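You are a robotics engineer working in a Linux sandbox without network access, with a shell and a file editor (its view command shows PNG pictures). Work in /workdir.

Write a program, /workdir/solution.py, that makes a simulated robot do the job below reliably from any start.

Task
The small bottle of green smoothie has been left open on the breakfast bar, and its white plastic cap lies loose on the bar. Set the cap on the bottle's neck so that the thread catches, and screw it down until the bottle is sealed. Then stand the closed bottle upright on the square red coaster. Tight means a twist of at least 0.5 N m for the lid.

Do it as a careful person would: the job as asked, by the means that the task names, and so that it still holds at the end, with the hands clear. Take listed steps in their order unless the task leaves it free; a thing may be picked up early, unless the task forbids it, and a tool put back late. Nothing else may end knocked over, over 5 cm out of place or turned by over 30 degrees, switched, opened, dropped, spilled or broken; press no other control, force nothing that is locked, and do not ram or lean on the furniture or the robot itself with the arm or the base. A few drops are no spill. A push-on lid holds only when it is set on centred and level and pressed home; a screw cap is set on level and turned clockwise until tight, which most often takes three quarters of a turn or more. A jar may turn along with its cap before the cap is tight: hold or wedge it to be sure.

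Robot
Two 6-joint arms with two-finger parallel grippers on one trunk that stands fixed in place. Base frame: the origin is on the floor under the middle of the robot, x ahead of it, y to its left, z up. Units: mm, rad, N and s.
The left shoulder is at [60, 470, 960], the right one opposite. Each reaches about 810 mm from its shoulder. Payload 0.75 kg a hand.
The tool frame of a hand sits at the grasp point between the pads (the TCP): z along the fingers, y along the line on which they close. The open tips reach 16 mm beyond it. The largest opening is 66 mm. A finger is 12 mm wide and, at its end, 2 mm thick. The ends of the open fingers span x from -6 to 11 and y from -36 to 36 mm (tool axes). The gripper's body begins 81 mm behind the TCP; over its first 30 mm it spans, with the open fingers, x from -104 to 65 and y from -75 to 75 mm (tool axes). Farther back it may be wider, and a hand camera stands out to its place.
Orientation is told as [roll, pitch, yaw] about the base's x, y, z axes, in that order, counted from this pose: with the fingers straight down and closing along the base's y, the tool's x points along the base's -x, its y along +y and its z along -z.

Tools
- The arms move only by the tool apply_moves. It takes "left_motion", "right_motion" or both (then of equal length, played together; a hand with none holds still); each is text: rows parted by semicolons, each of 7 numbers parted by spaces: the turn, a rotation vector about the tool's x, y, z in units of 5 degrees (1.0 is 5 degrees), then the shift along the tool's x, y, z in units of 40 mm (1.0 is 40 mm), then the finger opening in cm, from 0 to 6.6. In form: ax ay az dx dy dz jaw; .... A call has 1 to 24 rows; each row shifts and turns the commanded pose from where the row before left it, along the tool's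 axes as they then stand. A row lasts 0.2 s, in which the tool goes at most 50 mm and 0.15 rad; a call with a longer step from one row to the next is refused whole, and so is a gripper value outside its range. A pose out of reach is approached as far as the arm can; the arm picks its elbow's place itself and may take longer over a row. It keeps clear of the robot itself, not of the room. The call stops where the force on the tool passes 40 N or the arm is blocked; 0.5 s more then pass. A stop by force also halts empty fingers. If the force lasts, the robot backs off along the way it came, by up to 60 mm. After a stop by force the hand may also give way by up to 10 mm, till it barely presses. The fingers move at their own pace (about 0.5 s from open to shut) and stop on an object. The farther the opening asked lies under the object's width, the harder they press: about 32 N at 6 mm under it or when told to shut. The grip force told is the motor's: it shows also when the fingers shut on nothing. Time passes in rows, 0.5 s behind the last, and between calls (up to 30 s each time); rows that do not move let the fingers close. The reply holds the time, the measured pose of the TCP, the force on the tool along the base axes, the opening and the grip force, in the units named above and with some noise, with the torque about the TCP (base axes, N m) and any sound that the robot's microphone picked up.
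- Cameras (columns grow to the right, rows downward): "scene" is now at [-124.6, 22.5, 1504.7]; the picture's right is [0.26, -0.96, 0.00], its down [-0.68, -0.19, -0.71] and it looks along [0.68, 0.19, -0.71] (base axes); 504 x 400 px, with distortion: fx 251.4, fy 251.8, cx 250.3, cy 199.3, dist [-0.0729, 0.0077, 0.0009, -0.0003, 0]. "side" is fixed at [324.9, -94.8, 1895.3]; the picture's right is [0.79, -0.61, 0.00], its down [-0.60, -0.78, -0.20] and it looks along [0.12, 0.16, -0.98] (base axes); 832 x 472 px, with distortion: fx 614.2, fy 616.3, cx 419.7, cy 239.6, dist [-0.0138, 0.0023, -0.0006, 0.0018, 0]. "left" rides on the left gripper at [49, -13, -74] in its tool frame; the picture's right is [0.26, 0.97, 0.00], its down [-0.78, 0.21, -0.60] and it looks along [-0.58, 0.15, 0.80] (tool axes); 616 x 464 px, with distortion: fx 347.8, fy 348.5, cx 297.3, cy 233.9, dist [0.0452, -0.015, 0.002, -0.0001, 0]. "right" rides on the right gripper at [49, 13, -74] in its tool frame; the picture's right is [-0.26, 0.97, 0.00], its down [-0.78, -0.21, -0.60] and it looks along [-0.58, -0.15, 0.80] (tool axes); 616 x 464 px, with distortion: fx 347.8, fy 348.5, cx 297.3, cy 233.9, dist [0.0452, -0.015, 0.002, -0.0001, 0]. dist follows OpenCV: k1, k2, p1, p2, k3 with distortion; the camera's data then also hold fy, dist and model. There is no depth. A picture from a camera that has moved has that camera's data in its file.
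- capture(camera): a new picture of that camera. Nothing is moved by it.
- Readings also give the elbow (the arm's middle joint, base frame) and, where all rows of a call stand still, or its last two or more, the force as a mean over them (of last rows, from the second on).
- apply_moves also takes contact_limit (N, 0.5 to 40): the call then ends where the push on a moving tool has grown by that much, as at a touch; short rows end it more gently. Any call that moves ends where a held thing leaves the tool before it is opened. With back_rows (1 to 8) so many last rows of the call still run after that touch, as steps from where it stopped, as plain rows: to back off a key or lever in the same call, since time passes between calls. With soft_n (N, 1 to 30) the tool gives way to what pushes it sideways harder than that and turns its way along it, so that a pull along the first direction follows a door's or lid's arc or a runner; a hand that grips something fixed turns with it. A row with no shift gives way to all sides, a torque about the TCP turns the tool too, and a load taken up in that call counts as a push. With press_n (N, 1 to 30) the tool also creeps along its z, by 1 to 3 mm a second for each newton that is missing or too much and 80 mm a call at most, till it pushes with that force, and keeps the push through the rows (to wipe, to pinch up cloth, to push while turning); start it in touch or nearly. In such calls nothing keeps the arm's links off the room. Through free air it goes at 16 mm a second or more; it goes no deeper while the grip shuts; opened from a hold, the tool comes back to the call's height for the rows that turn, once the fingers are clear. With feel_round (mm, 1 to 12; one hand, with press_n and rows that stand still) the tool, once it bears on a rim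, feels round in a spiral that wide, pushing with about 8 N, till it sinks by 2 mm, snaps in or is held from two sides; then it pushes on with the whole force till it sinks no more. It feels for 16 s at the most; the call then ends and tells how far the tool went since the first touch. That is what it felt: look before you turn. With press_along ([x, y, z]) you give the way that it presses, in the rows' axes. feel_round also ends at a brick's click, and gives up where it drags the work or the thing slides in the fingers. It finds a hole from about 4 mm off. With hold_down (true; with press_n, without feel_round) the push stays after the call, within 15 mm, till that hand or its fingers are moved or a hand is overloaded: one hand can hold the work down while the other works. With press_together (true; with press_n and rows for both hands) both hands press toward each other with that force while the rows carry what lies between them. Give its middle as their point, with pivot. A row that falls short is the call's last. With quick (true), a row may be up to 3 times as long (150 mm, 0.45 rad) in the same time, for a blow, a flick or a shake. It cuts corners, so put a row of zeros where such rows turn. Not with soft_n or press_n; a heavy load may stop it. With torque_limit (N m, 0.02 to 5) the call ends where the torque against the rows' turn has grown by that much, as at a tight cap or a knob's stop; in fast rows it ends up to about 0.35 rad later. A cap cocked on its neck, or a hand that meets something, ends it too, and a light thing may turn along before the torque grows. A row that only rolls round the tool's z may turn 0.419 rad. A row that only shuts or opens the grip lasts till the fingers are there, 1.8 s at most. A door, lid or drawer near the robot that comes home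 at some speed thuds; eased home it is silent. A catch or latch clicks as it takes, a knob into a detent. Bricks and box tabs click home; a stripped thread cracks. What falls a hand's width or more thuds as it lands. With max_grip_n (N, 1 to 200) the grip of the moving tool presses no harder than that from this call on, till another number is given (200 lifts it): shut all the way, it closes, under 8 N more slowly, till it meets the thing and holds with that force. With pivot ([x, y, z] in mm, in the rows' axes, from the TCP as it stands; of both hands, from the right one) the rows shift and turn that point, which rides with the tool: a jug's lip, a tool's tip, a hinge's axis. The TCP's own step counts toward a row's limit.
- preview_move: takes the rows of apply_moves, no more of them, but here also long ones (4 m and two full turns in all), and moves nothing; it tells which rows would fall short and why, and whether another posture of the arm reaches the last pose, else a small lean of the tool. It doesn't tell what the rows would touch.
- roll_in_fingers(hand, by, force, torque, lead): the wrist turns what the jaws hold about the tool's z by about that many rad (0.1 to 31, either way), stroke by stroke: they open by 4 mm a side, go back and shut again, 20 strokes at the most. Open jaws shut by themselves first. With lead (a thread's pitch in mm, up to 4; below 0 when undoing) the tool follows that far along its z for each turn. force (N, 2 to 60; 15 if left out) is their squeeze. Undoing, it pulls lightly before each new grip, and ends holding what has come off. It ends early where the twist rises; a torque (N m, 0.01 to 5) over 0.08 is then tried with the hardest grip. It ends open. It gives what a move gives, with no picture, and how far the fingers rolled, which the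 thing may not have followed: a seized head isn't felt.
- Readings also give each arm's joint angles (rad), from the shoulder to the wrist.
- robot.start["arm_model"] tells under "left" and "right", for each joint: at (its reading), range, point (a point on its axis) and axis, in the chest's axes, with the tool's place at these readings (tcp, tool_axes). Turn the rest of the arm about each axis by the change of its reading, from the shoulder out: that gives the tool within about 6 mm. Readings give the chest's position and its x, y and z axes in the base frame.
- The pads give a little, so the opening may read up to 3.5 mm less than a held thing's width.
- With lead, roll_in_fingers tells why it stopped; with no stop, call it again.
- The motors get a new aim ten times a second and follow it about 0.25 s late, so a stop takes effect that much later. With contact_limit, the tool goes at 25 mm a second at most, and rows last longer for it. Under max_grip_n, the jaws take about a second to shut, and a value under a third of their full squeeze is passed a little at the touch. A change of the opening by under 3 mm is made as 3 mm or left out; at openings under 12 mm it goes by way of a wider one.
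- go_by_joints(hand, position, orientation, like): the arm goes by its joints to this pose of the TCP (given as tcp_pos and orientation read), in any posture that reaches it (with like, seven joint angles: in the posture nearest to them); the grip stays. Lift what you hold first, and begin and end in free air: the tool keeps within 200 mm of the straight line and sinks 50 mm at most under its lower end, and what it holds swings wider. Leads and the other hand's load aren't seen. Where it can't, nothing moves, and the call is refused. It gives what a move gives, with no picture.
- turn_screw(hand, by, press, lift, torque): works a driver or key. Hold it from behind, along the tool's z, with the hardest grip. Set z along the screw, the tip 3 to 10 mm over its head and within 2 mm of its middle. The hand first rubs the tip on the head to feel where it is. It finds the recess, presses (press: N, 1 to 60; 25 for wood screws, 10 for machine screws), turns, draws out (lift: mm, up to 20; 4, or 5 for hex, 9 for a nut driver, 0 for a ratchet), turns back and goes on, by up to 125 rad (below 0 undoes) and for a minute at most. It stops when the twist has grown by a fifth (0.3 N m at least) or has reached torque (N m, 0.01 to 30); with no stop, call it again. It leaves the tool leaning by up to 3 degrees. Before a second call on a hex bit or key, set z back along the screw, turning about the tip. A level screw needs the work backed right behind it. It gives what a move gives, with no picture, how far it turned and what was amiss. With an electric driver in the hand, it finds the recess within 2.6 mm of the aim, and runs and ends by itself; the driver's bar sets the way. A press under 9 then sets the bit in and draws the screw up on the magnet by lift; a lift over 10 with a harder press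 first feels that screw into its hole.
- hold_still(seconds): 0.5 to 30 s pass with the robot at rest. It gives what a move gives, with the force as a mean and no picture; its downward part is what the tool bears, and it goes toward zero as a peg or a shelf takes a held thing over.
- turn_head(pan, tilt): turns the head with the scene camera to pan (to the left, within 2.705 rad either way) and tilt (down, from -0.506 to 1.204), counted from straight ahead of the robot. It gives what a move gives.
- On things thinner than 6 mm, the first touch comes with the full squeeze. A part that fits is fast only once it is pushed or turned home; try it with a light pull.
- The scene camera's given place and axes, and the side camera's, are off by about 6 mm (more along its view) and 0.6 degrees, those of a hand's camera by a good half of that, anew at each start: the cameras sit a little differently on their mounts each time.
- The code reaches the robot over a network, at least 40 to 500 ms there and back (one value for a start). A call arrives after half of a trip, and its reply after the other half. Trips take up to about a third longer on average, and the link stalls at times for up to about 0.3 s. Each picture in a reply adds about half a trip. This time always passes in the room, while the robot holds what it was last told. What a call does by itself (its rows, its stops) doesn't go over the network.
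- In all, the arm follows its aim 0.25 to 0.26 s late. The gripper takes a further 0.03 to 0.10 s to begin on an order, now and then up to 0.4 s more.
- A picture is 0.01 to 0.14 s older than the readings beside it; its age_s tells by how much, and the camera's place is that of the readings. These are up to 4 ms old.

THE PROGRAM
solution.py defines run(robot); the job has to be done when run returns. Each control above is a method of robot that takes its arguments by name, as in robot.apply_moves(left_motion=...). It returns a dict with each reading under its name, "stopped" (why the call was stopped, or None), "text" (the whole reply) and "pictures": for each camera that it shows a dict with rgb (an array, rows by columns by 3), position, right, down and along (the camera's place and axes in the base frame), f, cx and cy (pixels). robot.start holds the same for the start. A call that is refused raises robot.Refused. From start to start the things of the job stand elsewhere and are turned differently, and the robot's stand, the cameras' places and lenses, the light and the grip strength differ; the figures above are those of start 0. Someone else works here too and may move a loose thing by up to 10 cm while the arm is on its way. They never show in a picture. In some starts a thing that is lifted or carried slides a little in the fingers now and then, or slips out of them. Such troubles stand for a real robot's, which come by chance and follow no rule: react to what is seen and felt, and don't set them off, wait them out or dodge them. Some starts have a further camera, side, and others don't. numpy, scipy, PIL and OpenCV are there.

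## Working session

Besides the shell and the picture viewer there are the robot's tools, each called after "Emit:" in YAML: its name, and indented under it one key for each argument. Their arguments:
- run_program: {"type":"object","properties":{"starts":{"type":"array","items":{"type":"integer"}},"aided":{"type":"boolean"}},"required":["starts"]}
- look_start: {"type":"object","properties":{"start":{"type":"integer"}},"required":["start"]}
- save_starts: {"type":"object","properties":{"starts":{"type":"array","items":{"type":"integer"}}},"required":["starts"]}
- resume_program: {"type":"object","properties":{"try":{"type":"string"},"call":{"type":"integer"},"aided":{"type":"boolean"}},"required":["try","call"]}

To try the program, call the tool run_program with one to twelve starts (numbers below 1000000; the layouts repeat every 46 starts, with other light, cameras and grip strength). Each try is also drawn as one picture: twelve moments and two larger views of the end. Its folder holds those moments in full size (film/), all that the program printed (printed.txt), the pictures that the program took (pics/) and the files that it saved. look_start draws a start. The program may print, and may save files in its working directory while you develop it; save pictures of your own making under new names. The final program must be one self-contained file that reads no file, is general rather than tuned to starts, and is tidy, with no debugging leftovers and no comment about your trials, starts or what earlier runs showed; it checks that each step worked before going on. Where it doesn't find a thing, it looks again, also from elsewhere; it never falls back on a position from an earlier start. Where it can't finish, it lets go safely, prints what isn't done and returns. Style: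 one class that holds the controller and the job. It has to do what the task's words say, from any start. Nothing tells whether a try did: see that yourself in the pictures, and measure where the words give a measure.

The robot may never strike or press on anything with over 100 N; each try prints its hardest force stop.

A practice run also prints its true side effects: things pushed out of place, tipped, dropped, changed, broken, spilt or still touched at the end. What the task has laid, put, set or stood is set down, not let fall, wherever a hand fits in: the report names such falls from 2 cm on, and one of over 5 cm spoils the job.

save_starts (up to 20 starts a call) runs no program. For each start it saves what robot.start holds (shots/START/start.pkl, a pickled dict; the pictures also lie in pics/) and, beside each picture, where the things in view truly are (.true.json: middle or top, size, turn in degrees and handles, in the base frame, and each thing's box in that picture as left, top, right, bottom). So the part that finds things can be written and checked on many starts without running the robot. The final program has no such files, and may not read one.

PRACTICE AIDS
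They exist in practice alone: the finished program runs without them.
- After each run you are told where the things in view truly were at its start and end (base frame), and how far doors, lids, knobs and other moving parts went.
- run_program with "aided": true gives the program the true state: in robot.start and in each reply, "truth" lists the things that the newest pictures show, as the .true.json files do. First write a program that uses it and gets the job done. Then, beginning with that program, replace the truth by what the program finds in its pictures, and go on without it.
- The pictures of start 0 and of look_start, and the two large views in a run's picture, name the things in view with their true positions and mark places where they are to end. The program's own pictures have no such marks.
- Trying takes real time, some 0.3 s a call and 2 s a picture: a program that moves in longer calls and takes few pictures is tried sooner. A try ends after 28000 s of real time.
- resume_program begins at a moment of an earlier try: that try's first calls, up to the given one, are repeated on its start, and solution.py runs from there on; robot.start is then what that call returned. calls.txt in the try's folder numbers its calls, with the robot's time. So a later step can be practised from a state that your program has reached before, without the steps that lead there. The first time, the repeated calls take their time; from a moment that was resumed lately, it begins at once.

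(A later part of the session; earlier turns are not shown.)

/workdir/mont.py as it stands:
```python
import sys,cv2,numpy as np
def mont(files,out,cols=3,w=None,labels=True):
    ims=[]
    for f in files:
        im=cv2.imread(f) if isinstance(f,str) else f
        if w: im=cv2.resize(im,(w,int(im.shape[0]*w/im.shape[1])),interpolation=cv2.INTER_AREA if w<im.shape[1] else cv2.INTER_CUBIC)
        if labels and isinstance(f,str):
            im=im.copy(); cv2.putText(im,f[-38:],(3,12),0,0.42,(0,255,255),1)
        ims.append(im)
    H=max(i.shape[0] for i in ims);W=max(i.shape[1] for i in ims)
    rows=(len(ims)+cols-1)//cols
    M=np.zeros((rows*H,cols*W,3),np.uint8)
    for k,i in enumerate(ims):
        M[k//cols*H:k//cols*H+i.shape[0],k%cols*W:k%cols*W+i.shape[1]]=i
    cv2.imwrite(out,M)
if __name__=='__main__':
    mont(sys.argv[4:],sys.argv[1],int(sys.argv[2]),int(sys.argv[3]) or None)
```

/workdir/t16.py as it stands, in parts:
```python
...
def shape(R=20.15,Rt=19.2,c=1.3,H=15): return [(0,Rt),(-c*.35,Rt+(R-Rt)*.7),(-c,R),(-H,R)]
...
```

Emit:
run_program:
  starts: [200,201,203,205,207,211,212,213,42,43,44,45]

```text
start 200: the program ran to its end; ended at 489 s after 322 calls; force stops 0; side effects: none; picture: runs/029_start200/film.png
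truly, at the start (base frame, mm): smoothie bottle middle [425.0, -64.0, 989.0], turned 69.0 degrees; coaster middle [615.0, 100.0, 918.0], turned 27.0 degrees; lid middle [430.0, 60.0, 922.0], turned 180.0 degrees; print button middle [455.0, -227.0, 951.0], slid to -0.0 (shut 0.0, open 2.0); date labeler middle [490.0, -253.0, 940.0], turned 180.0 degrees; spray bottle middle [370.0, -450.0, 1050.0], turned -150.0 degrees; disposer button middle [510.0, -390.0, 928.0], slid to -0.0 (shut 0.0, open 5.0)
truly, at the end (base frame, mm): smoothie bottle middle [615.0, 101.0, 995.0], turned 70.0 degrees; coaster middle [615.0, 100.0, 918.0], turned 27.0 degrees; spray bottle trigger middle [402.0, -432.0, 1140.0], turned to -0.0 degrees (shut 0.0, open 20.0); spray bottle middle [370.0, -450.0, 1050.0], turned -150.0 degrees; dish brush middle [430.0, -700.0, 935.0], turned -100.0 degrees; disposer button middle [510.0, -390.0, 928.0], slid to -0.0 (shut 0.0, open 5.0); date labeler middle [490.0, -253.0, 940.0], turned 180.0 degrees; print button middle [455.0, -227.0, 951.0], slid to -0.0 (shut 0.0, open 2.0)
truly, parts that move: print button slides from 0 (shut) to 2 (open) mm: -0 at the start, -0 to -0 on the way, -0 at the end; disposer button slides from 0 (shut) to 5 (open) mm: -0 at the start, -0 to -0 on the way, -0 at the end; spray bottle trigger turns from 0 (shut) to 20 (open) degrees: -0 at the start, -0 to -0 on the way, -0 at the end; filter faucet lever turns from 0 (shut) to 50 (open) degrees: -0 at the start, -0 to -0 on the way, -0 at the end; kitchen scale tare button slides from 0 (shut) to 2 (open) mm: -0 at the start, -0 to -0 on the way, -0 at the end
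Done: the cap took 289 degrees and 0.86 N m, and the bottle stands 4 mm from the coaster's middle.

start 201: the program ran to its end; ended at 509 s after 345 calls; force stops 0; side effects: none; picture: runs/029_start201/film.png
truly, at the start (base frame, mm): smoothie bottle middle [409.0, 30.0, 989.0], turned -70.0 degrees; coaster middle [572.0, 176.0, 918.0], turned -77.0 degrees; spray bottle trigger middle [402.0, -332.0, 1140.0], turned to -0.0 degrees (shut 0.0, open 20.0); spray bottle middle [370.0, -350.0, 1050.0], turned -150.0 degrees; lid middle [430.0, 160.0, 922.0], turned -180.0 degrees; dish brush middle [430.0, -600.0, 935.0], turned -100.0 degrees; disposer button middle [510.0, -290.0, 928.0], slid to -0.0 (shut 0.0, open 5.0); date labeler middle [490.0, -153.0, 940.0], turned -180.0 degrees; print button middle [455.0, -127.0, 951.0], slid to -0.0 (shut 0.0, open 2.0); filter faucet lever middle [645.0, -290.0, 955.0], turned to -0.0 degrees (shut 0.0, open 50.0)
truly, at the end (base frame, mm): smoothie bottle middle [570.0, 176.0, 995.0], turned -77.0 degrees; coaster middle [572.0, 176.0, 918.0], turned -77.0 degrees; spray bottle trigger middle [402.0, -332.0, 1140.0], turned to -0.0 degrees (shut 0.0, open 20.0); spray bottle middle [370.0, -350.0, 1050.0], turned -150.0 degrees; dish brush middle [430.0, -600.0, 935.0], turned -100.0 degrees; disposer button middle [510.0, -290.0, 928.0], slid to -0.0 (shut 0.0, open 5.0)
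truly, parts that move: spray bottle trigger turns from 0 (shut) to 20 (open) degrees: -0 at the start, -0 to -0 on the way, -0 at the end; disposer button slides from 0 (shut) to 5 (open) mm: -0 at the start, -0 to -0 on the way, -0 at the end; print button slides from 0 (shut) to 2 (open) mm: -0 at the start, -0 to -0 on the way, -0 at the end; filter faucet lever turns from 0 (shut) to 50 (open) degrees: -0 at the start, -0 to -0 on the way, -0 at the end; kitchen scale tare button slides from 0 (shut) to 2 (open) mm: -0 at the start, -0 to -0 on the way, -0 at the end
Done: the cap took 292 degrees and 0.79 N m, and the bottle stands 4 mm from the coaster's middle.

start 203: the program ran to its end; ended at 512 s after 283 calls; force stops 0; side effects: none; picture: runs/029_start203/film.png
truly, at the start (base frame, mm): smoothie bottle middle [412.0, 74.0, 989.0], turned -19.0 degrees; coaster middle [546.0, 119.0, 918.0], turned -163.0 degrees; spray bottle trigger middle [402.0, -282.0, 1140.0], turned to -0.0 degrees (shut 0.0, open 20.0); spray bottle middle [370.0, -300.0, 1050.0], turned -150.0 degrees; dish brush middle [430.0, -550.0, 935.0], turned -100.0 degrees; lid middle [430.0, 210.0, 922.0], turned -180.0 degrees; disposer button middle [510.0, -240.0, 928.0], slid to -0.0 (shut 0.0, open 5.0); print button middle [455.0, -77.0, 951.0], slid to -0.0 (shut 0.0, open 2.0)
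truly, at the end (base frame, mm): smoothie bottle middle [547.0, 120.0, 995.0], turned -20.0 degrees; coaster middle [546.0, 119.0, 918.0], turned -163.0 degrees; dish brush middle [430.0, -550.0, 935.0], turned -100.0 degrees; spray bottle trigger middle [402.0, -282.0, 1140.0], turned to -0.0 degrees (shut 0.0, open 20.0); spray bottle middle [370.0, -300.0, 1050.0], turned -150.0 degrees
truly, parts that move: spray bottle trigger turns from 0 (shut) to 20 (open) degrees: -0 at the start, -0 to -0 on the way, -0 at the end; disposer button slides from 0 (shut) to 5 (open) mm: -0 at the start, -0 to -0 on the way, -0 at the end; print button slides from 0 (shut) to 2 (open) mm: -0 at the start, -0 to -0 on the way, -0 at the end; filter faucet lever turns from 0 (shut) to 50 (open) degrees: -0 at the start, -0 to -0 on the way, -0 at the end; kitchen scale tare button slides from 0 (shut) to 2 (open) mm: -0 at the start, -0 to -0 on the way, -0 at the end
Done: the cap took 266 degrees and 0.87 N m, and the bottle stands 2 mm from the coaster's middle.

start 205: the program ran to its end; ended at 445 s after 299 calls; force stops 0; side effects: none; picture: runs/029_start205/film.png
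truly, at the start (base frame, mm): smoothie bottle middle [446.0, 106.0, 989.0], turned -113.0 degrees; coaster middle [599.0, 235.0, 918.0], turned 172.0 degrees; spray bottle trigger middle [402.0, -282.0, 1140.0], turned to -0.0 degrees (shut 0.0, open 20.0); spray bottle middle [370.0, -300.0, 1050.0], turned -150.0 degrees; dish brush middle [430.0, -550.0, 935.0], turned -100.0 degrees; lid middle [430.0, 210.0, 922.0], turned -180.0 degrees; disposer button middle [510.0, -240.0, 928.0], slid to -0.0 (shut 0.0, open 5.0); print button middle [455.0, -77.0, 951.0], slid to -0.0 (shut 0.0, open 2.0)
truly, at the end (base frame, mm): smoothie bottle middle [600.0, 234.0, 995.0], turned -127.0 degrees; coaster middle [599.0, 235.0, 918.0], turned 172.0 degrees; dish brush middle [430.0, -550.0, 935.0], turned -100.0 degrees; spray bottle trigger middle [402.0, -282.0, 1140.0], turned to -0.0 degrees (shut 0.0, open 20.0); spray bottle middle [370.0, -300.0, 1050.0], turned -150.0 degrees
truly, parts that move: spray bottle trigger turns from 0 (shut) to 20 (open) degrees: -0 at the start, -0 to -0 on the way, -0 at the end; disposer button slides from 0 (shut) to 5 (open) mm: -0 at the start, -0 to -0 on the way, -0 at the end; print button slides from 0 (shut) to 2 (open) mm: -0 at the start, -0 to -0 on the way, -0 at the end; filter faucet lever turns from 0 (shut) to 50 (open) degrees: -0 at the start, -0 to -0 on the way, -0 at the end; kitchen scale tare button slides from 0 (shut) to 2 (open) mm: -0 at the start, -0 to -0 on the way, -0 at the end
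Done: the cap took 277 degrees and 0.85 N m, and the bottle stands 6 mm from the coaster's middle.

start 207: the program ran to its end; ended at 496 s after 319 calls; force stops 0; side effects: none; picture: runs/029_start207/film.png
truly, at the start (base frame, mm): smoothie bottle middle [422.0, -10.0, 989.0], turned 106.0 degrees; coaster middle [582.0, -5.0, 918.0], turned -129.0 degrees; print button middle [455.0, -227.0, 951.0], slid to -0.0 (shut 0.0, open 2.0); lid middle [430.0, 60.0, 922.0], turned 180.0 degrees; spray bottle trigger middle [402.0, -432.0, 1140.0], turned to -0.0 degrees (shut 0.0, open 20.0); date labeler middle [490.0, -253.0, 940.0], turned 180.0 degrees; spray bottle middle [370.0, -450.0, 1050.0], turned -150.0 degrees; disposer button middle [510.0, -390.0, 928.0], slid to -0.0 (shut 0.0, open 5.0)
truly, at the end (base frame, mm): smoothie bottle middle [584.0, -3.0, 995.0], turned 106.0 degrees; coaster middle [582.0, -6.0, 918.0], turned -129.0 degrees; spray bottle trigger middle [402.0, -432.0, 1140.0], turned to -0.0 degrees (shut 0.0, open 20.0); spray bottle middle [370.0, -450.0, 1050.0], turned -150.0 degrees; dish brush middle [430.0, -700.0, 935.0], turned -100.0 degrees; disposer button middle [510.0, -390.0, 928.0], slid to -0.0 (shut 0.0, open 5.0); date labeler middle [490.0, -253.0, 940.0], turned 180.0 degrees; print button middle [455.0, -227.0, 951.0], slid to -0.0 (shut 0.0, open 2.0)
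truly, parts that move: print button slides from 0 (shut) to 2 (open) mm: -0 at the start, -0 to -0 on the way, -0 at the end; spray bottle trigger turns from 0 (shut) to 20 (open) degrees: -0 at the start, -0 to -0 on the way, -0 at the end; disposer button slides from 0 (shut) to 5 (open) mm: -0 at the start, -0 to -0 on the way, -0 at the end; filter faucet lever turns from 0 (shut) to 50 (open) degrees: -0 at the start, -0 to -0 on the way, -0 at the end; kitchen scale tare button slides from 0 (shut) to 2 (open) mm: -0 at the start, -0 to -0 on the way, -0 at the end
Done: the cap took 306 degrees and 0.76 N m, and the bottle stands 5 mm from the coaster's middle.

start 211: the program ran to its end; ended at 556 s after 314 calls; force stops 0; side effects: none; picture: runs/029_start211/film.png
truly, at the start (base frame, mm): smoothie bottle middle [417.0, 81.0, 989.0], turned 30.0 degrees; coaster middle [611.0, 13.0, 918.0], turned -98.0 degrees; spray bottle trigger middle [402.0, -332.0, 1140.0], turned to -0.0 degrees (shut 0.0, open 20.0); spray bottle middle [370.0, -350.0, 1050.0], turned -150.0 degrees; lid middle [430.0, 160.0, 922.0], turned -180.0 degrees; dish brush middle [430.0, -600.0, 935.0], turned -100.0 degrees; disposer button middle [510.0, -290.0, 928.0], slid to -0.0 (shut 0.0, open 5.0); print button middle [455.0, -127.0, 951.0], slid to -0.0 (shut 0.0, open 2.0); date labeler middle [490.0, -153.0, 940.0], turned -180.0 degrees; filter faucet lever middle [645.0, -290.0, 955.0], turned to -0.0 degrees (shut 0.0, open 50.0)
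truly, at the end (base frame, mm): smoothie bottle middle [614.0, 16.0, 995.0], turned 30.0 degrees; coaster middle [611.0, 13.0, 918.0], turned -98.0 degrees; spray bottle trigger middle [402.0, -332.0, 1140.0], turned to -0.0 degrees (shut 0.0, open 20.0); spray bottle middle [370.0, -350.0, 1050.0], turned -150.0 degrees; dish brush middle [430.0, -600.0, 935.0], turned -100.0 degrees; disposer button middle [510.0, -290.0, 928.0], slid to -0.0 (shut 0.0, open 5.0)
truly, parts that move: spray bottle trigger turns from 0 (shut) to 20 (open) degrees: -0 at the start, -0 to -0 on the way, -0 at the end; disposer button slides from 0 (shut) to 5 (open) mm: -0 at the start, -0 to -0 on the way, -0 at the end; print button slides from 0 (shut) to 2 (open) mm: -0 at the start, -0 to -0 on the way, -0 at the end; filter faucet lever turns from 0 (shut) to 50 (open) degrees: -0 at the start, -0 to -0 on the way, -0 at the end; kitchen scale tare button slides from 0 (shut) to 2 (open) mm: -0 at the start, -0 to -0 on the way, -0 at the end
Done: the cap took 311 degrees and 0.79 N m, and the bottle stands 3 mm from the coaster's middle.

start 212: the program ran to its end; ended at 587 s after 358 calls; force stops 0; side effects: none; picture: runs/029_start212/film.png
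truly, at the start (base frame, mm): smoothie bottle middle [430.0, -88.0, 989.0], turned -124.0 degrees; coaster middle [535.0, 25.0, 918.0], turned -168.0 degrees; lid middle [430.0, 60.0, 922.0], turned 180.0 degrees; print button middle [455.0, -227.0, 951.0], slid to -0.0 (shut 0.0, open 2.0); spray bottle trigger middle [402.0, -432.0, 1140.0], turned to -0.0 degrees (shut 0.0, open 20.0); date labeler middle [490.0, -253.0, 940.0], turned 180.0 degrees; spray bottle middle [370.0, -450.0, 1050.0], turned -150.0 degrees; disposer button middle [510.0, -390.0, 928.0], slid to -0.0 (shut 0.0, open 5.0)
truly, at the end (base frame, mm): smoothie bottle middle [534.0, 27.0, 995.0], turned -124.0 degrees; coaster middle [535.0, 25.0, 918.0], turned -168.0 degrees; spray bottle trigger middle [402.0, -432.0, 1140.0], turned to -0.0 degrees (shut 0.0, open 20.0); spray bottle middle [370.0, -450.0, 1050.0], turned -150.0 degrees; dish brush middle [430.0, -700.0, 935.0], turned -100.0 degrees; disposer button middle [510.0, -390.0, 928.0], slid to -0.0 (shut 0.0, open 5.0); date labeler middle [490.0, -253.0, 940.0], turned 180.0 degrees; print button middle [455.0, -227.0, 951.0], slid to -0.0 (shut 0.0, open 2.0)
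truly, parts that move: print button slides from 0 (shut) to 2 (open) mm: -0 at the start, -0 to -0 on the way, -0 at the end; spray bottle trigger turns from 0 (shut) to 20 (open) degrees: -0 at the start, -0 to -0 on the way, -0 at the end; disposer button slides from 0 (shut) to 5 (open) mm: -0 at the start, -0 to -0 on the way, -0 at the end; filter faucet lever turns from 0 (shut) to 50 (open) degrees: -0 at the start, -0 to -0 on the way, -0 at the end; kitchen scale tare button slides from 0 (shut) to 2 (open) mm: -0 at the start, -0 to -0 on the way, -0 at the end
Setback: the bottle slides in the fingers.
Done: the cap took 289 degrees and 0.91 N m, and the bottle stands 4 mm from the coaster's middle.

start 213: the program ran to its end; ended at 477 s after 337 calls; force stops 0; side effects: none; picture: runs/029_start213/film.png
truly, at the start (base frame, mm): smoothie bottle middle [418.0, -27.0, 989.0], turned 169.0 degrees; coaster middle [607.0, -50.0, 918.0], turned 43.0 degrees; lid middle [430.0, 60.0, 922.0], turned 180.0 degrees; print button middle [455.0, -227.0, 951.0], slid to -0.0 (shut 0.0, open 2.0); date labeler middle [490.0, -253.0, 940.0], turned 180.0 degrees; spray bottle middle [370.0, -450.0, 1050.0], turned -150.0 degrees; disposer button middle [510.0, -390.0, 928.0], slid to -0.0 (shut 0.0, open 5.0)
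truly, at the end (base frame, mm): smoothie bottle middle [612.0, -48.0, 995.0], turned 170.0 degrees; coaster middle [607.0, -50.0, 918.0], turned 43.0 degrees; spray bottle trigger middle [402.0, -432.0, 1140.0], turned to -0.0 degrees (shut 0.0, open 20.0); spray bottle middle [370.0, -450.0, 1050.0], turned -150.0 degrees; dish brush middle [430.0, -700.0, 935.0], turned -100.0 degrees; disposer button middle [510.0, -390.0, 928.0], slid to -0.0 (shut 0.0, open 5.0); date labeler middle [490.0, -253.0, 940.0], turned 180.0 degrees
truly, parts that move: print button slides from 0 (shut) to 2 (open) mm: -0 at the start, -0 to -0 on the way, -0 at the end; disposer button slides from 0 (shut) to 5 (open) mm: -0 at the start, -0 to -0 on the way, -0 at the end; spray bottle trigger turns from 0 (shut) to 20 (open) degrees: -0 at the start, -0 to -0 on the way, -0 at the end; filter faucet lever turns from 0 (shut) to 50 (open) degrees: -0 at the start, -0 to -0 on the way, -0 at the end; kitchen scale tare button slides from 0 (shut) to 2 (open) mm: -0 at the start, -0 to -0 on the way, -0 at the end
Done: the cap took 280 degrees and 0.86 N m, and the bottle stands 12 mm from the coaster's middle.

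start 42: the program ran to its end; ended at 880 s after 491 calls; force stops 0; side effects: none; picture: runs/029_start42/film.png
truly, at the start (base frame, mm): smoothie bottle middle [383.0, -34.0, 989.0], turned -16.0 degrees; coaster middle [596.0, 48.0, 918.0], turned 31.0 degrees; lid middle [430.0, 60.0, 922.0], turned 180.0 degrees; print button middle [455.0, -227.0, 951.0], slid to -0.0 (shut 0.0, open 2.0); date labeler middle [490.0, -253.0, 940.0], turned 180.0 degrees; spray bottle trigger middle [402.0, -432.0, 1140.0], turned to -0.0 degrees (shut 0.0, open 20.0); spray bottle middle [370.0, -450.0, 1050.0], turned -150.0 degrees; disposer button middle [510.0, -390.0, 928.0], slid to -0.0 (shut 0.0, open 5.0)
truly, at the end (base frame, mm): smoothie bottle middle [595.0, 48.0, 995.0], turned -22.0 degrees; coaster middle [596.0, 48.0, 918.0], turned 31.0 degrees; spray bottle trigger middle [402.0, -432.0, 1140.0], turned to -0.0 degrees (shut 0.0, open 20.0); spray bottle middle [370.0, -450.0, 1050.0], turned -150.0 degrees; dish brush middle [430.0, -700.0, 935.0], turned -100.0 degrees; disposer button middle [510.0, -390.0, 928.0], slid to -0.0 (shut 0.0, open 5.0); date labeler middle [490.0, -253.0, 940.0], turned 180.0 degrees; print button middle [455.0, -227.0, 951.0], slid to -0.0 (shut 0.0, open 2.0)
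truly, parts that move: print button slides from 0 (shut) to 2 (open) mm: -0 at the start, -0 to -0 on the way, -0 at the end; spray bottle trigger turns from 0 (shut) to 20 (open) degrees: -0 at the start, -0 to -0 on the way, -0 at the end; disposer button slides from 0 (shut) to 5 (open) mm: -0 at the start, -0 to -0 on the way, -0 at the end; filter faucet lever turns from 0 (shut) to 50 (open) degrees: -0 at the start, -0 to -0 on the way, -0 at the end; kitchen scale tare button slides from 0 (shut) to 2 (open) mm: -0 at the start, -0 to -0 on the way, -0 at the end
Setback: the bottle slides in the fingers.
Setback: the bottle slides in the fingers.
Setback: the bottle slides in the fingers.
Setback: the bottle slides in the fingers.
Setback: the bottle slides in the fingers.
Done: the cap took 289 degrees and 0.81 N m, and the bottle stands 2 mm from the coaster's middle.

start 43: the program ran to its end; ended at 491 s after 332 calls; force stops 0; side effects: none; picture: runs/029_start43/film.png
truly, at the start (base frame, mm): smoothie bottle middle [491.0, -34.0, 989.0], turned 62.0 degrees; coaster middle [668.0, 52.0, 918.0], turned -104.0 degrees; print button middle [505.0, -127.0, 951.0], slid to -0.0 (shut 0.0, open 2.0); spray bottle middle [420.0, -350.0, 1050.0], turned -150.0 degrees; lid middle [480.0, 160.0, 922.0], turned 180.0 degrees; date labeler middle [540.0, -153.0, 940.0], turned 180.0 degrees; disposer button middle [560.0, -290.0, 928.0], slid to -0.0 (shut 0.0, open 5.0)
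truly, at the end (base frame, mm): smoothie bottle middle [662.0, 52.0, 995.0], turned 65.0 degrees; coaster middle [668.0, 52.0, 918.0], turned -104.0 degrees; spray bottle middle [420.0, -350.0, 1050.0], turned -150.0 degrees; spray bottle trigger middle [452.0, -332.0, 1140.0], turned to -0.0 degrees (shut 0.0, open 20.0); dish brush middle [480.0, -600.0, 935.0], turned -100.0 degrees
truly, parts that move: print button slides from 0 (shut) to 2 (open) mm: -0 at the start, -0 to -0 on the way, -0 at the end; disposer button slides from 0 (shut) to 5 (open) mm: -0 at the start, -0 to -0 on the way, -0 at the end; spray bottle trigger turns from 0 (shut) to 20 (open) degrees: -0 at the start, -0 to -0 on the way, -0 at the end; filter faucet lever turns from 0 (shut) to 50 (open) degrees: -0 at the start, -0 to -0 on the way, -0 at the end; kitchen scale tare button slides from 0 (shut) to 2 (open) mm: -0 at the start, -0 to -0 on the way, -0 at the end
Done: the cap took 327 degrees and 0.82 N m, and the bottle stands 3 mm from the coaster's middle.

start 44: the program ran to its end; ended at 467 s after 311 calls; force stops 0; side effects: none; picture: runs/029_start44/film.png
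truly, at the start (base frame, mm): smoothie bottle middle [397.0, 5.0, 989.0], turned 48.0 degrees; coaster middle [663.0, -53.0, 918.0], turned -136.0 degrees; print button middle [455.0, -177.0, 951.0], slid to -0.0 (shut 0.0, open 2.0); lid middle [430.0, 110.0, 922.0], turned 180.0 degrees; spray bottle trigger middle [402.0, -382.0, 1140.0], turned to -0.0 degrees (shut 0.0, open 20.0); date labeler middle [490.0, -203.0, 940.0], turned 180.0 degrees; spray bottle middle [370.0, -400.0, 1050.0], turned -150.0 degrees; disposer button middle [510.0, -340.0, 928.0], slid to -0.0 (shut 0.0, open 5.0)
truly, at the end (base frame, mm): smoothie bottle middle [663.0, -50.0, 995.0], turned 17.0 degrees; coaster middle [663.0, -53.0, 918.0], turned -136.0 degrees; spray bottle trigger middle [402.0, -382.0, 1140.0], turned to -0.0 degrees (shut 0.0, open 20.0); spray bottle middle [370.0, -400.0, 1050.0], turned -150.0 degrees; dish brush middle [430.0, -650.0, 935.0], turned -100.0 degrees; disposer button middle [510.0, -340.0, 928.0], slid to -0.0 (shut 0.0, open 5.0)
truly, parts that move: print button slides from 0 (shut) to 2 (open) mm: -0 at the start, -0 to -0 on the way, -0 at the end; spray bottle trigger turns from 0 (shut) to 20 (open) degrees: -0 at the start, -0 to -0 on the way, -0 at the end; disposer button slides from 0 (shut) to 5 (open) mm: -0 at the start, -0 to -0 on the way, -0 at the end; filter faucet lever turns from 0 (shut) to 50 (open) degrees: -0 at the start, -0 to -0 on the way, -0 at the end; kitchen scale tare button slides from 0 (shut) to 2 (open) mm: -0 at the start, -0 to -0 on the way, -0 at the end
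Done: the cap took 270 degrees and 0.77 N m, and the bottle stands 3 mm from the coaster's middle.

start 45: the program ran to its end; ended at 466 s after 316 calls; force stops 0; side effects: none; picture: runs/029_start45/film.png
truly, at the start (base frame, mm): smoothie bottle middle [504.0, -117.0, 989.0], turned 115.0 degrees; coaster middle [549.0, 102.0, 918.0], turned -27.0 degrees; spray bottle trigger middle [402.0, -432.0, 1140.0], turned to -0.0 degrees (shut 0.0, open 20.0); spray bottle middle [370.0, -450.0, 1050.0], turned -150.0 degrees; dish brush middle [430.0, -700.0, 935.0], turned -100.0 degrees; lid middle [430.0, 60.0, 922.0], turned 180.0 degrees; print button middle [455.0, -227.0, 951.0], slid to -0.0 (shut 0.0, open 2.0); disposer button middle [510.0, -390.0, 928.0], slid to -0.0 (shut 0.0, open 5.0)
truly, at the end (base frame, mm): smoothie bottle middle [551.0, 101.0, 995.0], turned 109.0 degrees; coaster middle [549.0, 102.0, 918.0], turned -27.0 degrees; spray bottle trigger middle [402.0, -432.0, 1140.0], turned to -0.0 degrees (shut 0.0, open 20.0); spray bottle middle [370.0, -450.0, 1050.0], turned -150.0 degrees; dish brush middle [430.0, -700.0, 935.0], turned -100.0 degrees; disposer button middle [510.0, -390.0, 928.0], slid to -0.0 (shut 0.0, open 5.0); date labeler middle [490.0, -253.0, 940.0], turned 180.0 degrees; print button middle [455.0, -227.0, 951.0], slid to -0.0 (shut 0.0, open 2.0)
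truly, parts that move: spray bottle trigger turns from 0 (shut) to 20 (open) degrees: -0 at the start, -0 to -0 on the way, -0 at the end; print button slides from 0 (shut) to 2 (open) mm: -0 at the start, -0 to -0 on the way, -0 at the end; disposer button slides from 0 (shut) to 5 (open) mm: -0 at the start, -0 to -0 on the way, -0 at the end; filter faucet lever turns from 0 (shut) to 50 (open) degrees: -0 at the start, -0 to -0 on the way, -0 at the end; kitchen scale tare button slides from 0 (shut) to 2 (open) mm: -0 at the start, -0 to -0 on the way, -0 at the end
Done: the cap took 270 degrees and 0.86 N m, and the bottle stands 10 mm from the coaster's middle.
```

```bash
cd /workdir && cmp solution.py tmp/final.py && wc -l solution.py && cat t51.py && ls runs | tail -30 && python3 t51.py 029 && ls -la tmp/m.png
```

```text
1418 solution.py
import glob,json,cv2,numpy as np,sys
from mont import mont
ims=[];ends=[]
for d in sorted(glob.glob('runs/%s_*'%sys.argv[1]),key=lambda s:int(s.split('start')[1])):
    P=[(f,json.load(open(f))) for f in sorted(glob.glob(d+'/pics/*.json')) if 'true' not in f]
    low=[j['position'][2]<1030 for f,j in P]
    k=max(i for i in range(1,len(P)-1) if low[i] and low[i+1] and not low[i-1])+1
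    im=cv2.imread(P[k][0][:-5]+'.png')[::-1,::-1]
    im=np.ascontiguousarray(im[60:330,190:490]); cv2.putText(im,d[-7:],(3,14),0,0.5,(0,0,255),1); ims.append(im)
mont(ims,'tmp/m.png',4)
027_start39
027_start40
027_start47
027_start49
027_start51
027_start53
028_start140
028_start141
028_start144
028_start146
028_start149
028_start153
028_start158
028_start164
028_start39
028_start47
028_start51
028_start53
029_start200
029_start201
029_start203
029_start205
029_start207
029_start211
029_start212
029_start213
029_start42
029_start43
029_start44
029_start45
-rw-r--r-- 1 agent agent 1562023 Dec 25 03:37 tmp/m.png
```

View /workdir/tmp/m.png

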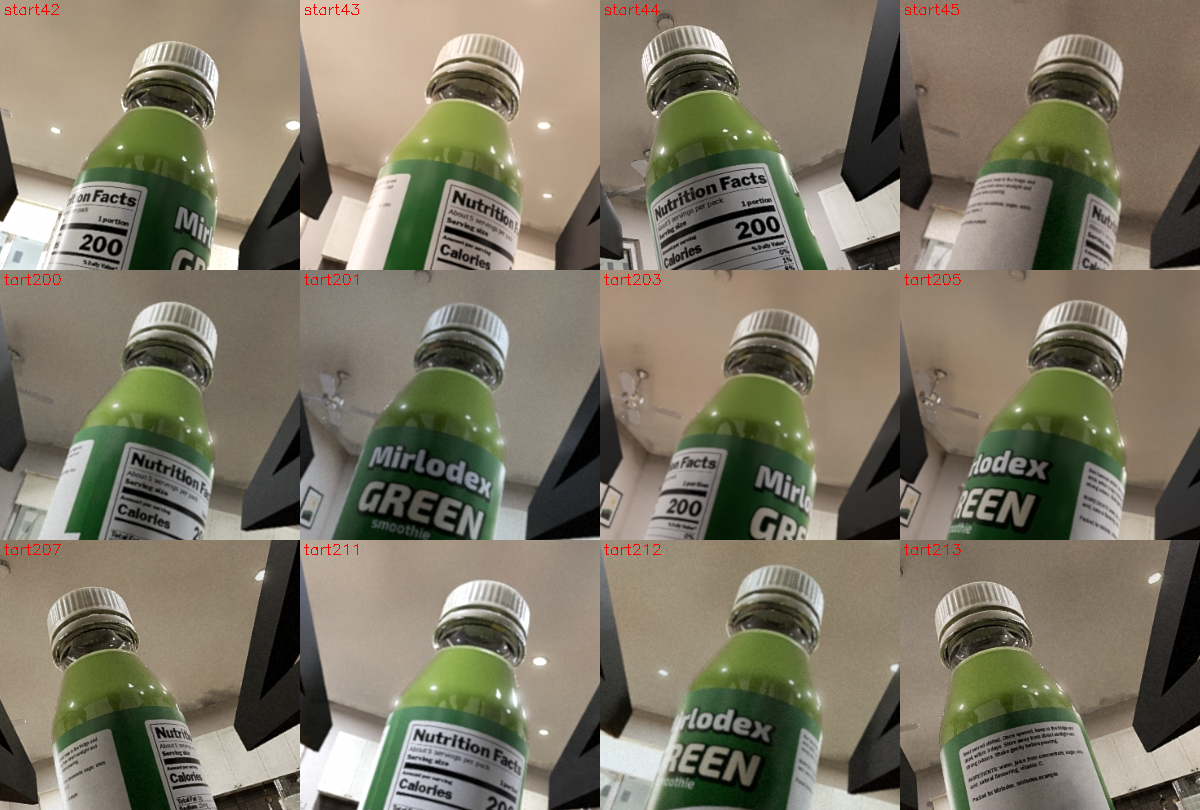

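```bash
cd /workdir && for d in runs/029_*; do echo "== $d"; ls $d | tr '\n' ' '; echo; cat $d/printed.txt | cut -c1-200; done
```

```text
== runs/029_start200
calls.txt film film.png pics printed.txt solution.py 
Done: the cap took 289 degrees and 0.86 N m, and the bottle stands 4 mm from the coaster's middle.
== runs/029_start201
calls.txt film film.png pics printed.txt solution.py 
Done: the cap took 292 degrees and 0.79 N m, and the bottle stands 4 mm from the coaster's middle.
== runs/029_start203
calls.txt film film.png pics printed.txt solution.py 
Done: the cap took 266 degrees and 0.87 N m, and the bottle stands 2 mm from the coaster's middle.
== runs/029_start205
calls.txt film film.png pics printed.txt solution.py 
Done: the cap took 277 degrees and 0.85 N m, and the bottle stands 6 mm from the coaster's middle.
== runs/029_start207
calls.txt film film.png pics printed.txt solution.py 
Done: the cap took 306 degrees and 0.76 N m, and the bottle stands 5 mm from the coaster's middle.
== runs/029_start211
calls.txt film film.png pics printed.txt solution.py 
Done: the cap took 311 degrees and 0.79 N m, and the bottle stands 3 mm from the coaster's middle.
== runs/029_start212
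calls.txt film film.png pics printed.txt solution.py 
Setback: the bottle slides in the fingers.
Done: the cap took 289 degrees and 0.91 N m, and the bottle stands 4 mm from the coaster's middle.
== runs/029_start213
calls.txt film film.png pics printed.txt solution.py 
Done: the cap took 280 degrees and 0.86 N m, and the bottle stands 12 mm from the coaster's middle.
== runs/029_start42
calls.txt film film.png pics printed.txt solution.py 
Setback: the bottle slides in the fingers.
Setback: the bottle slides in the fingers.
Setback: the bottle slides in the fingers.
Setback: the bottle slides in the fingers.
Setback: the bottle slides in the fingers.
Done: the cap took 289 degrees and 0.81 N m, and the bottle stands 2 mm from the coaster's middle.
== runs/029_start43
calls.txt film film.png pics printed.txt solution.py 
Done: the cap took 327 degrees and 0.82 N m, and the bottle stands 3 mm from the coaster's middle.
== runs/029_start44
calls.txt film film.png pics printed.txt solution.py 
Done: the cap took 270 degrees and 0.77 N m, and the bottle stands 3 mm from the coaster's middle.
== runs/029_start45
calls.txt film film.png pics printed.txt solution.py 
Done: the cap took 270 degrees and 0.86 N m, and the bottle stands 10 mm from the coaster's middle.
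```

View /workdir/runs/029_start42/film.png

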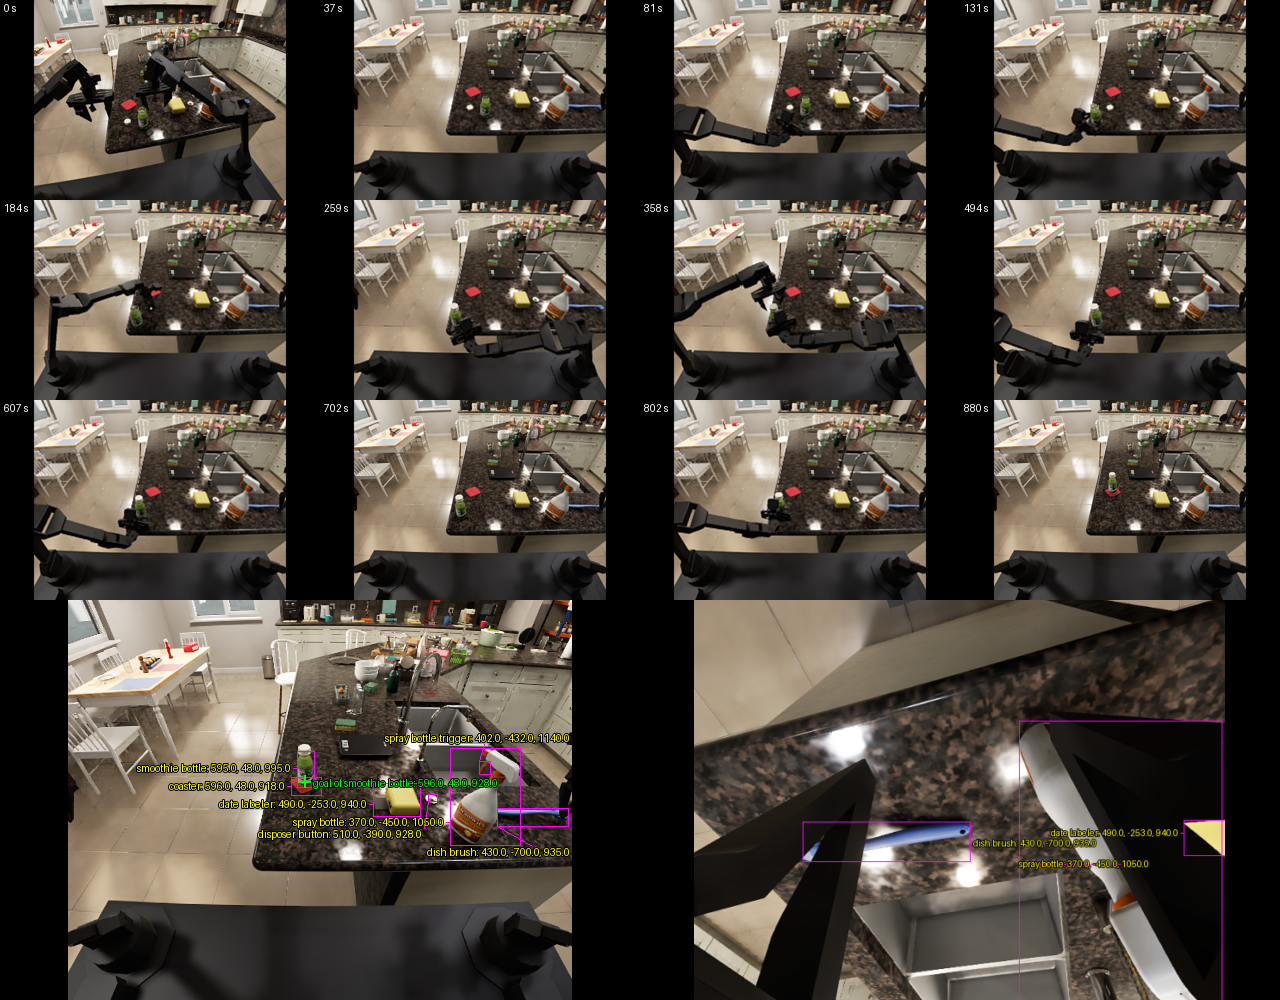

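```bash
cd /workdir && ls runs/029_start42/film; python3 - <<'E'
import cv2,glob
for d in sorted(glob.glob('runs/029_*')):
    print(d, cv2.imread(d+'/film.png').shape)
E
for d in runs/029_*; do cmp $d/solution.py solution.py; done; grep -n "open(\|pickle\|np.load\|imread\|imwrite\|truth" solution.py; grep -n -i "start [0-9]\|trial\|earlier run\|debug" solution.py; grep -n "^class \|^def " solution.py
```

```text
00_0s.png
01_37s.png
02_81s.png
03_131s.png
04_184s.png
05_259s.png
06_358s.png
07_494s.png
08_607s.png
09_702s.png
10_802s.png
11_880s.png
runs/029_start200 (1000, 1280, 3)
runs/029_start201 (1000, 1280, 3)
runs/029_start203 (1000, 1280, 3)
runs/029_start205 (1000, 1280, 3)
runs/029_start207 (1000, 1280, 3)
runs/029_start211 (1000, 1280, 3)
runs/029_start212 (1000, 1280, 3)
runs/029_start213 (1000, 1280, 3)
runs/029_start42 (1000, 1280, 3)
runs/029_start43 (1000, 1280, 3)
runs/029_start44 (1000, 1280, 3)
runs/029_start45 (1000, 1280, 3)
612:            def gaps(trial):
613:                return [rim(pose(part.outline, trial)) / scale for rim, part, scale in zip(rims, parts, allowed)]
615:            values = least_squares(lambda trial: np.concatenate([*gaps(trial), 1.5 * (trial - guess) / spread]),
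79:def turn(vectors):
84:def turn_of(matrices):
88:def length(vectors):
92:def unit(vectors):
96:def dot(a, b):
100:def least(values, axis=0):
105:def at(spots, heights):
111:def axes_of(heading, lean, roll=0.0):
117:def between(start, end, shares):
125:def steps(start, end, shift=25.0, spin=0.1):
131:def on_map(cells, spots):
137:def disc(radius):
141:def project(view, points):
154:def rays(view, pixels):
160:def sample(image, pixels):
165:def silhouette(view, points):
175:def solid(shape, foot=0.0, axis=UP):
183:def square(height, half, corner):
211:class CapJob:
1417:def run(robot):
```

```bash
cd /workdir && python3 - <<'E'
import cv2,glob,numpy as np
from mont import mont
ims=[]
for d in sorted(glob.glob('runs/029_*'),key=lambda s:int(s.split('start')[1])):
    f=sorted(glob.glob(d+'/film/*.png'))[-1]
    im=cv2.imread(f); h,w=im.shape[:2]
    im=cv2.resize(im[int(h*.25):int(h*.8),int(w*.2):int(w*.8)],(400,290),interpolation=cv2.INTER_CUBIC)
    cv2.putText(im,d.split('_')[1],(3,16),0,0.6,(0,255,255),1); ims.append(im)
mont(ims,'tmp/ends_029.png',4)
E
```

```text
(no output)
```

View /workdir/tmp/ends_029.png

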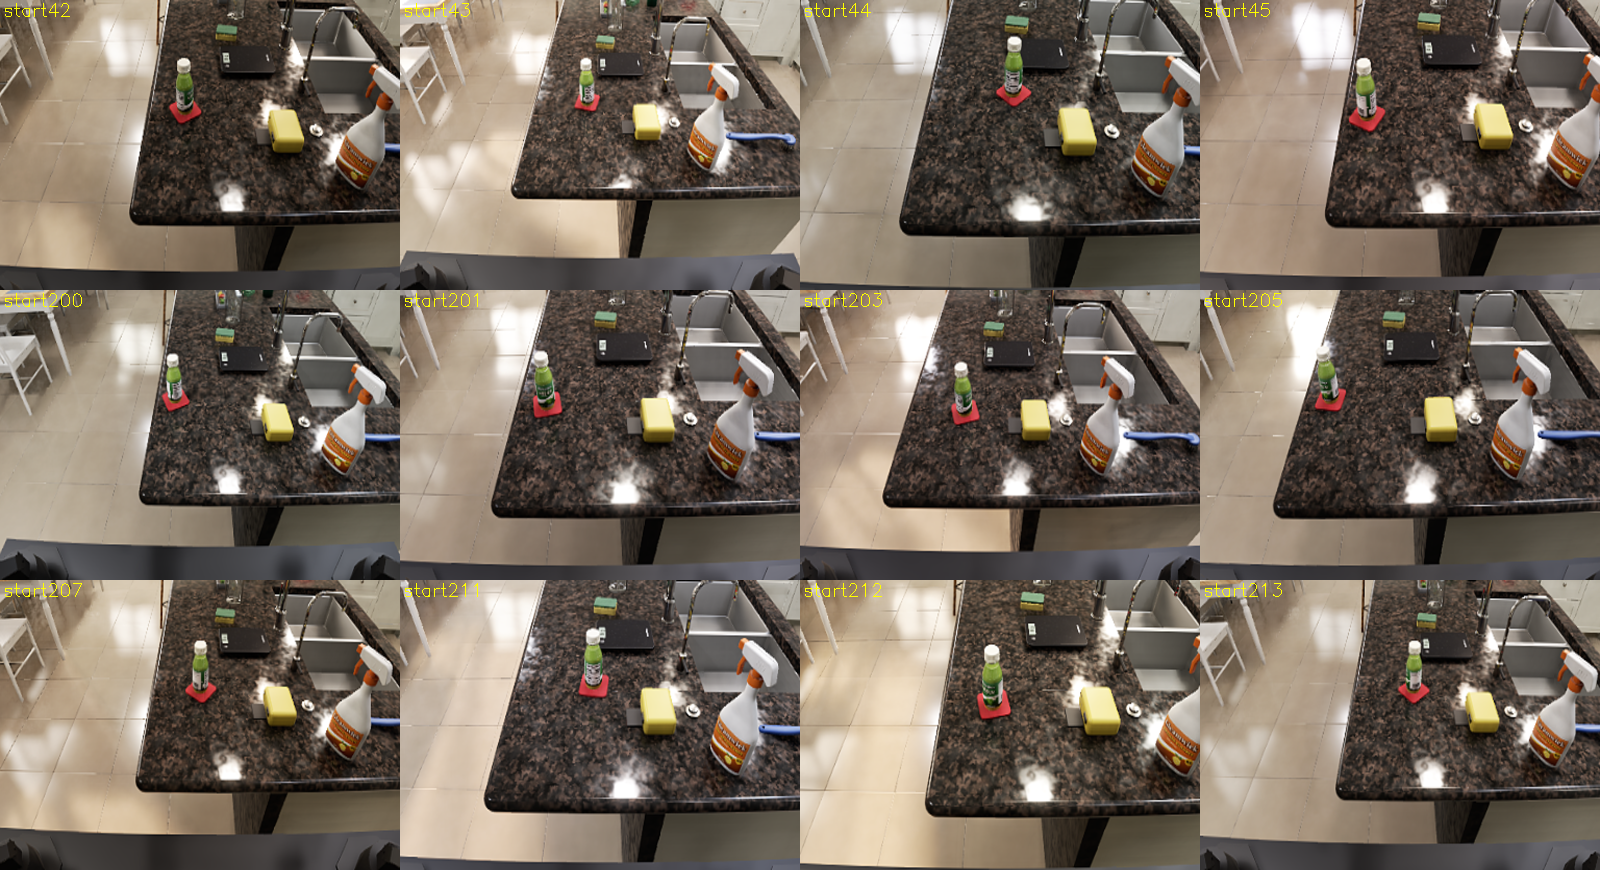

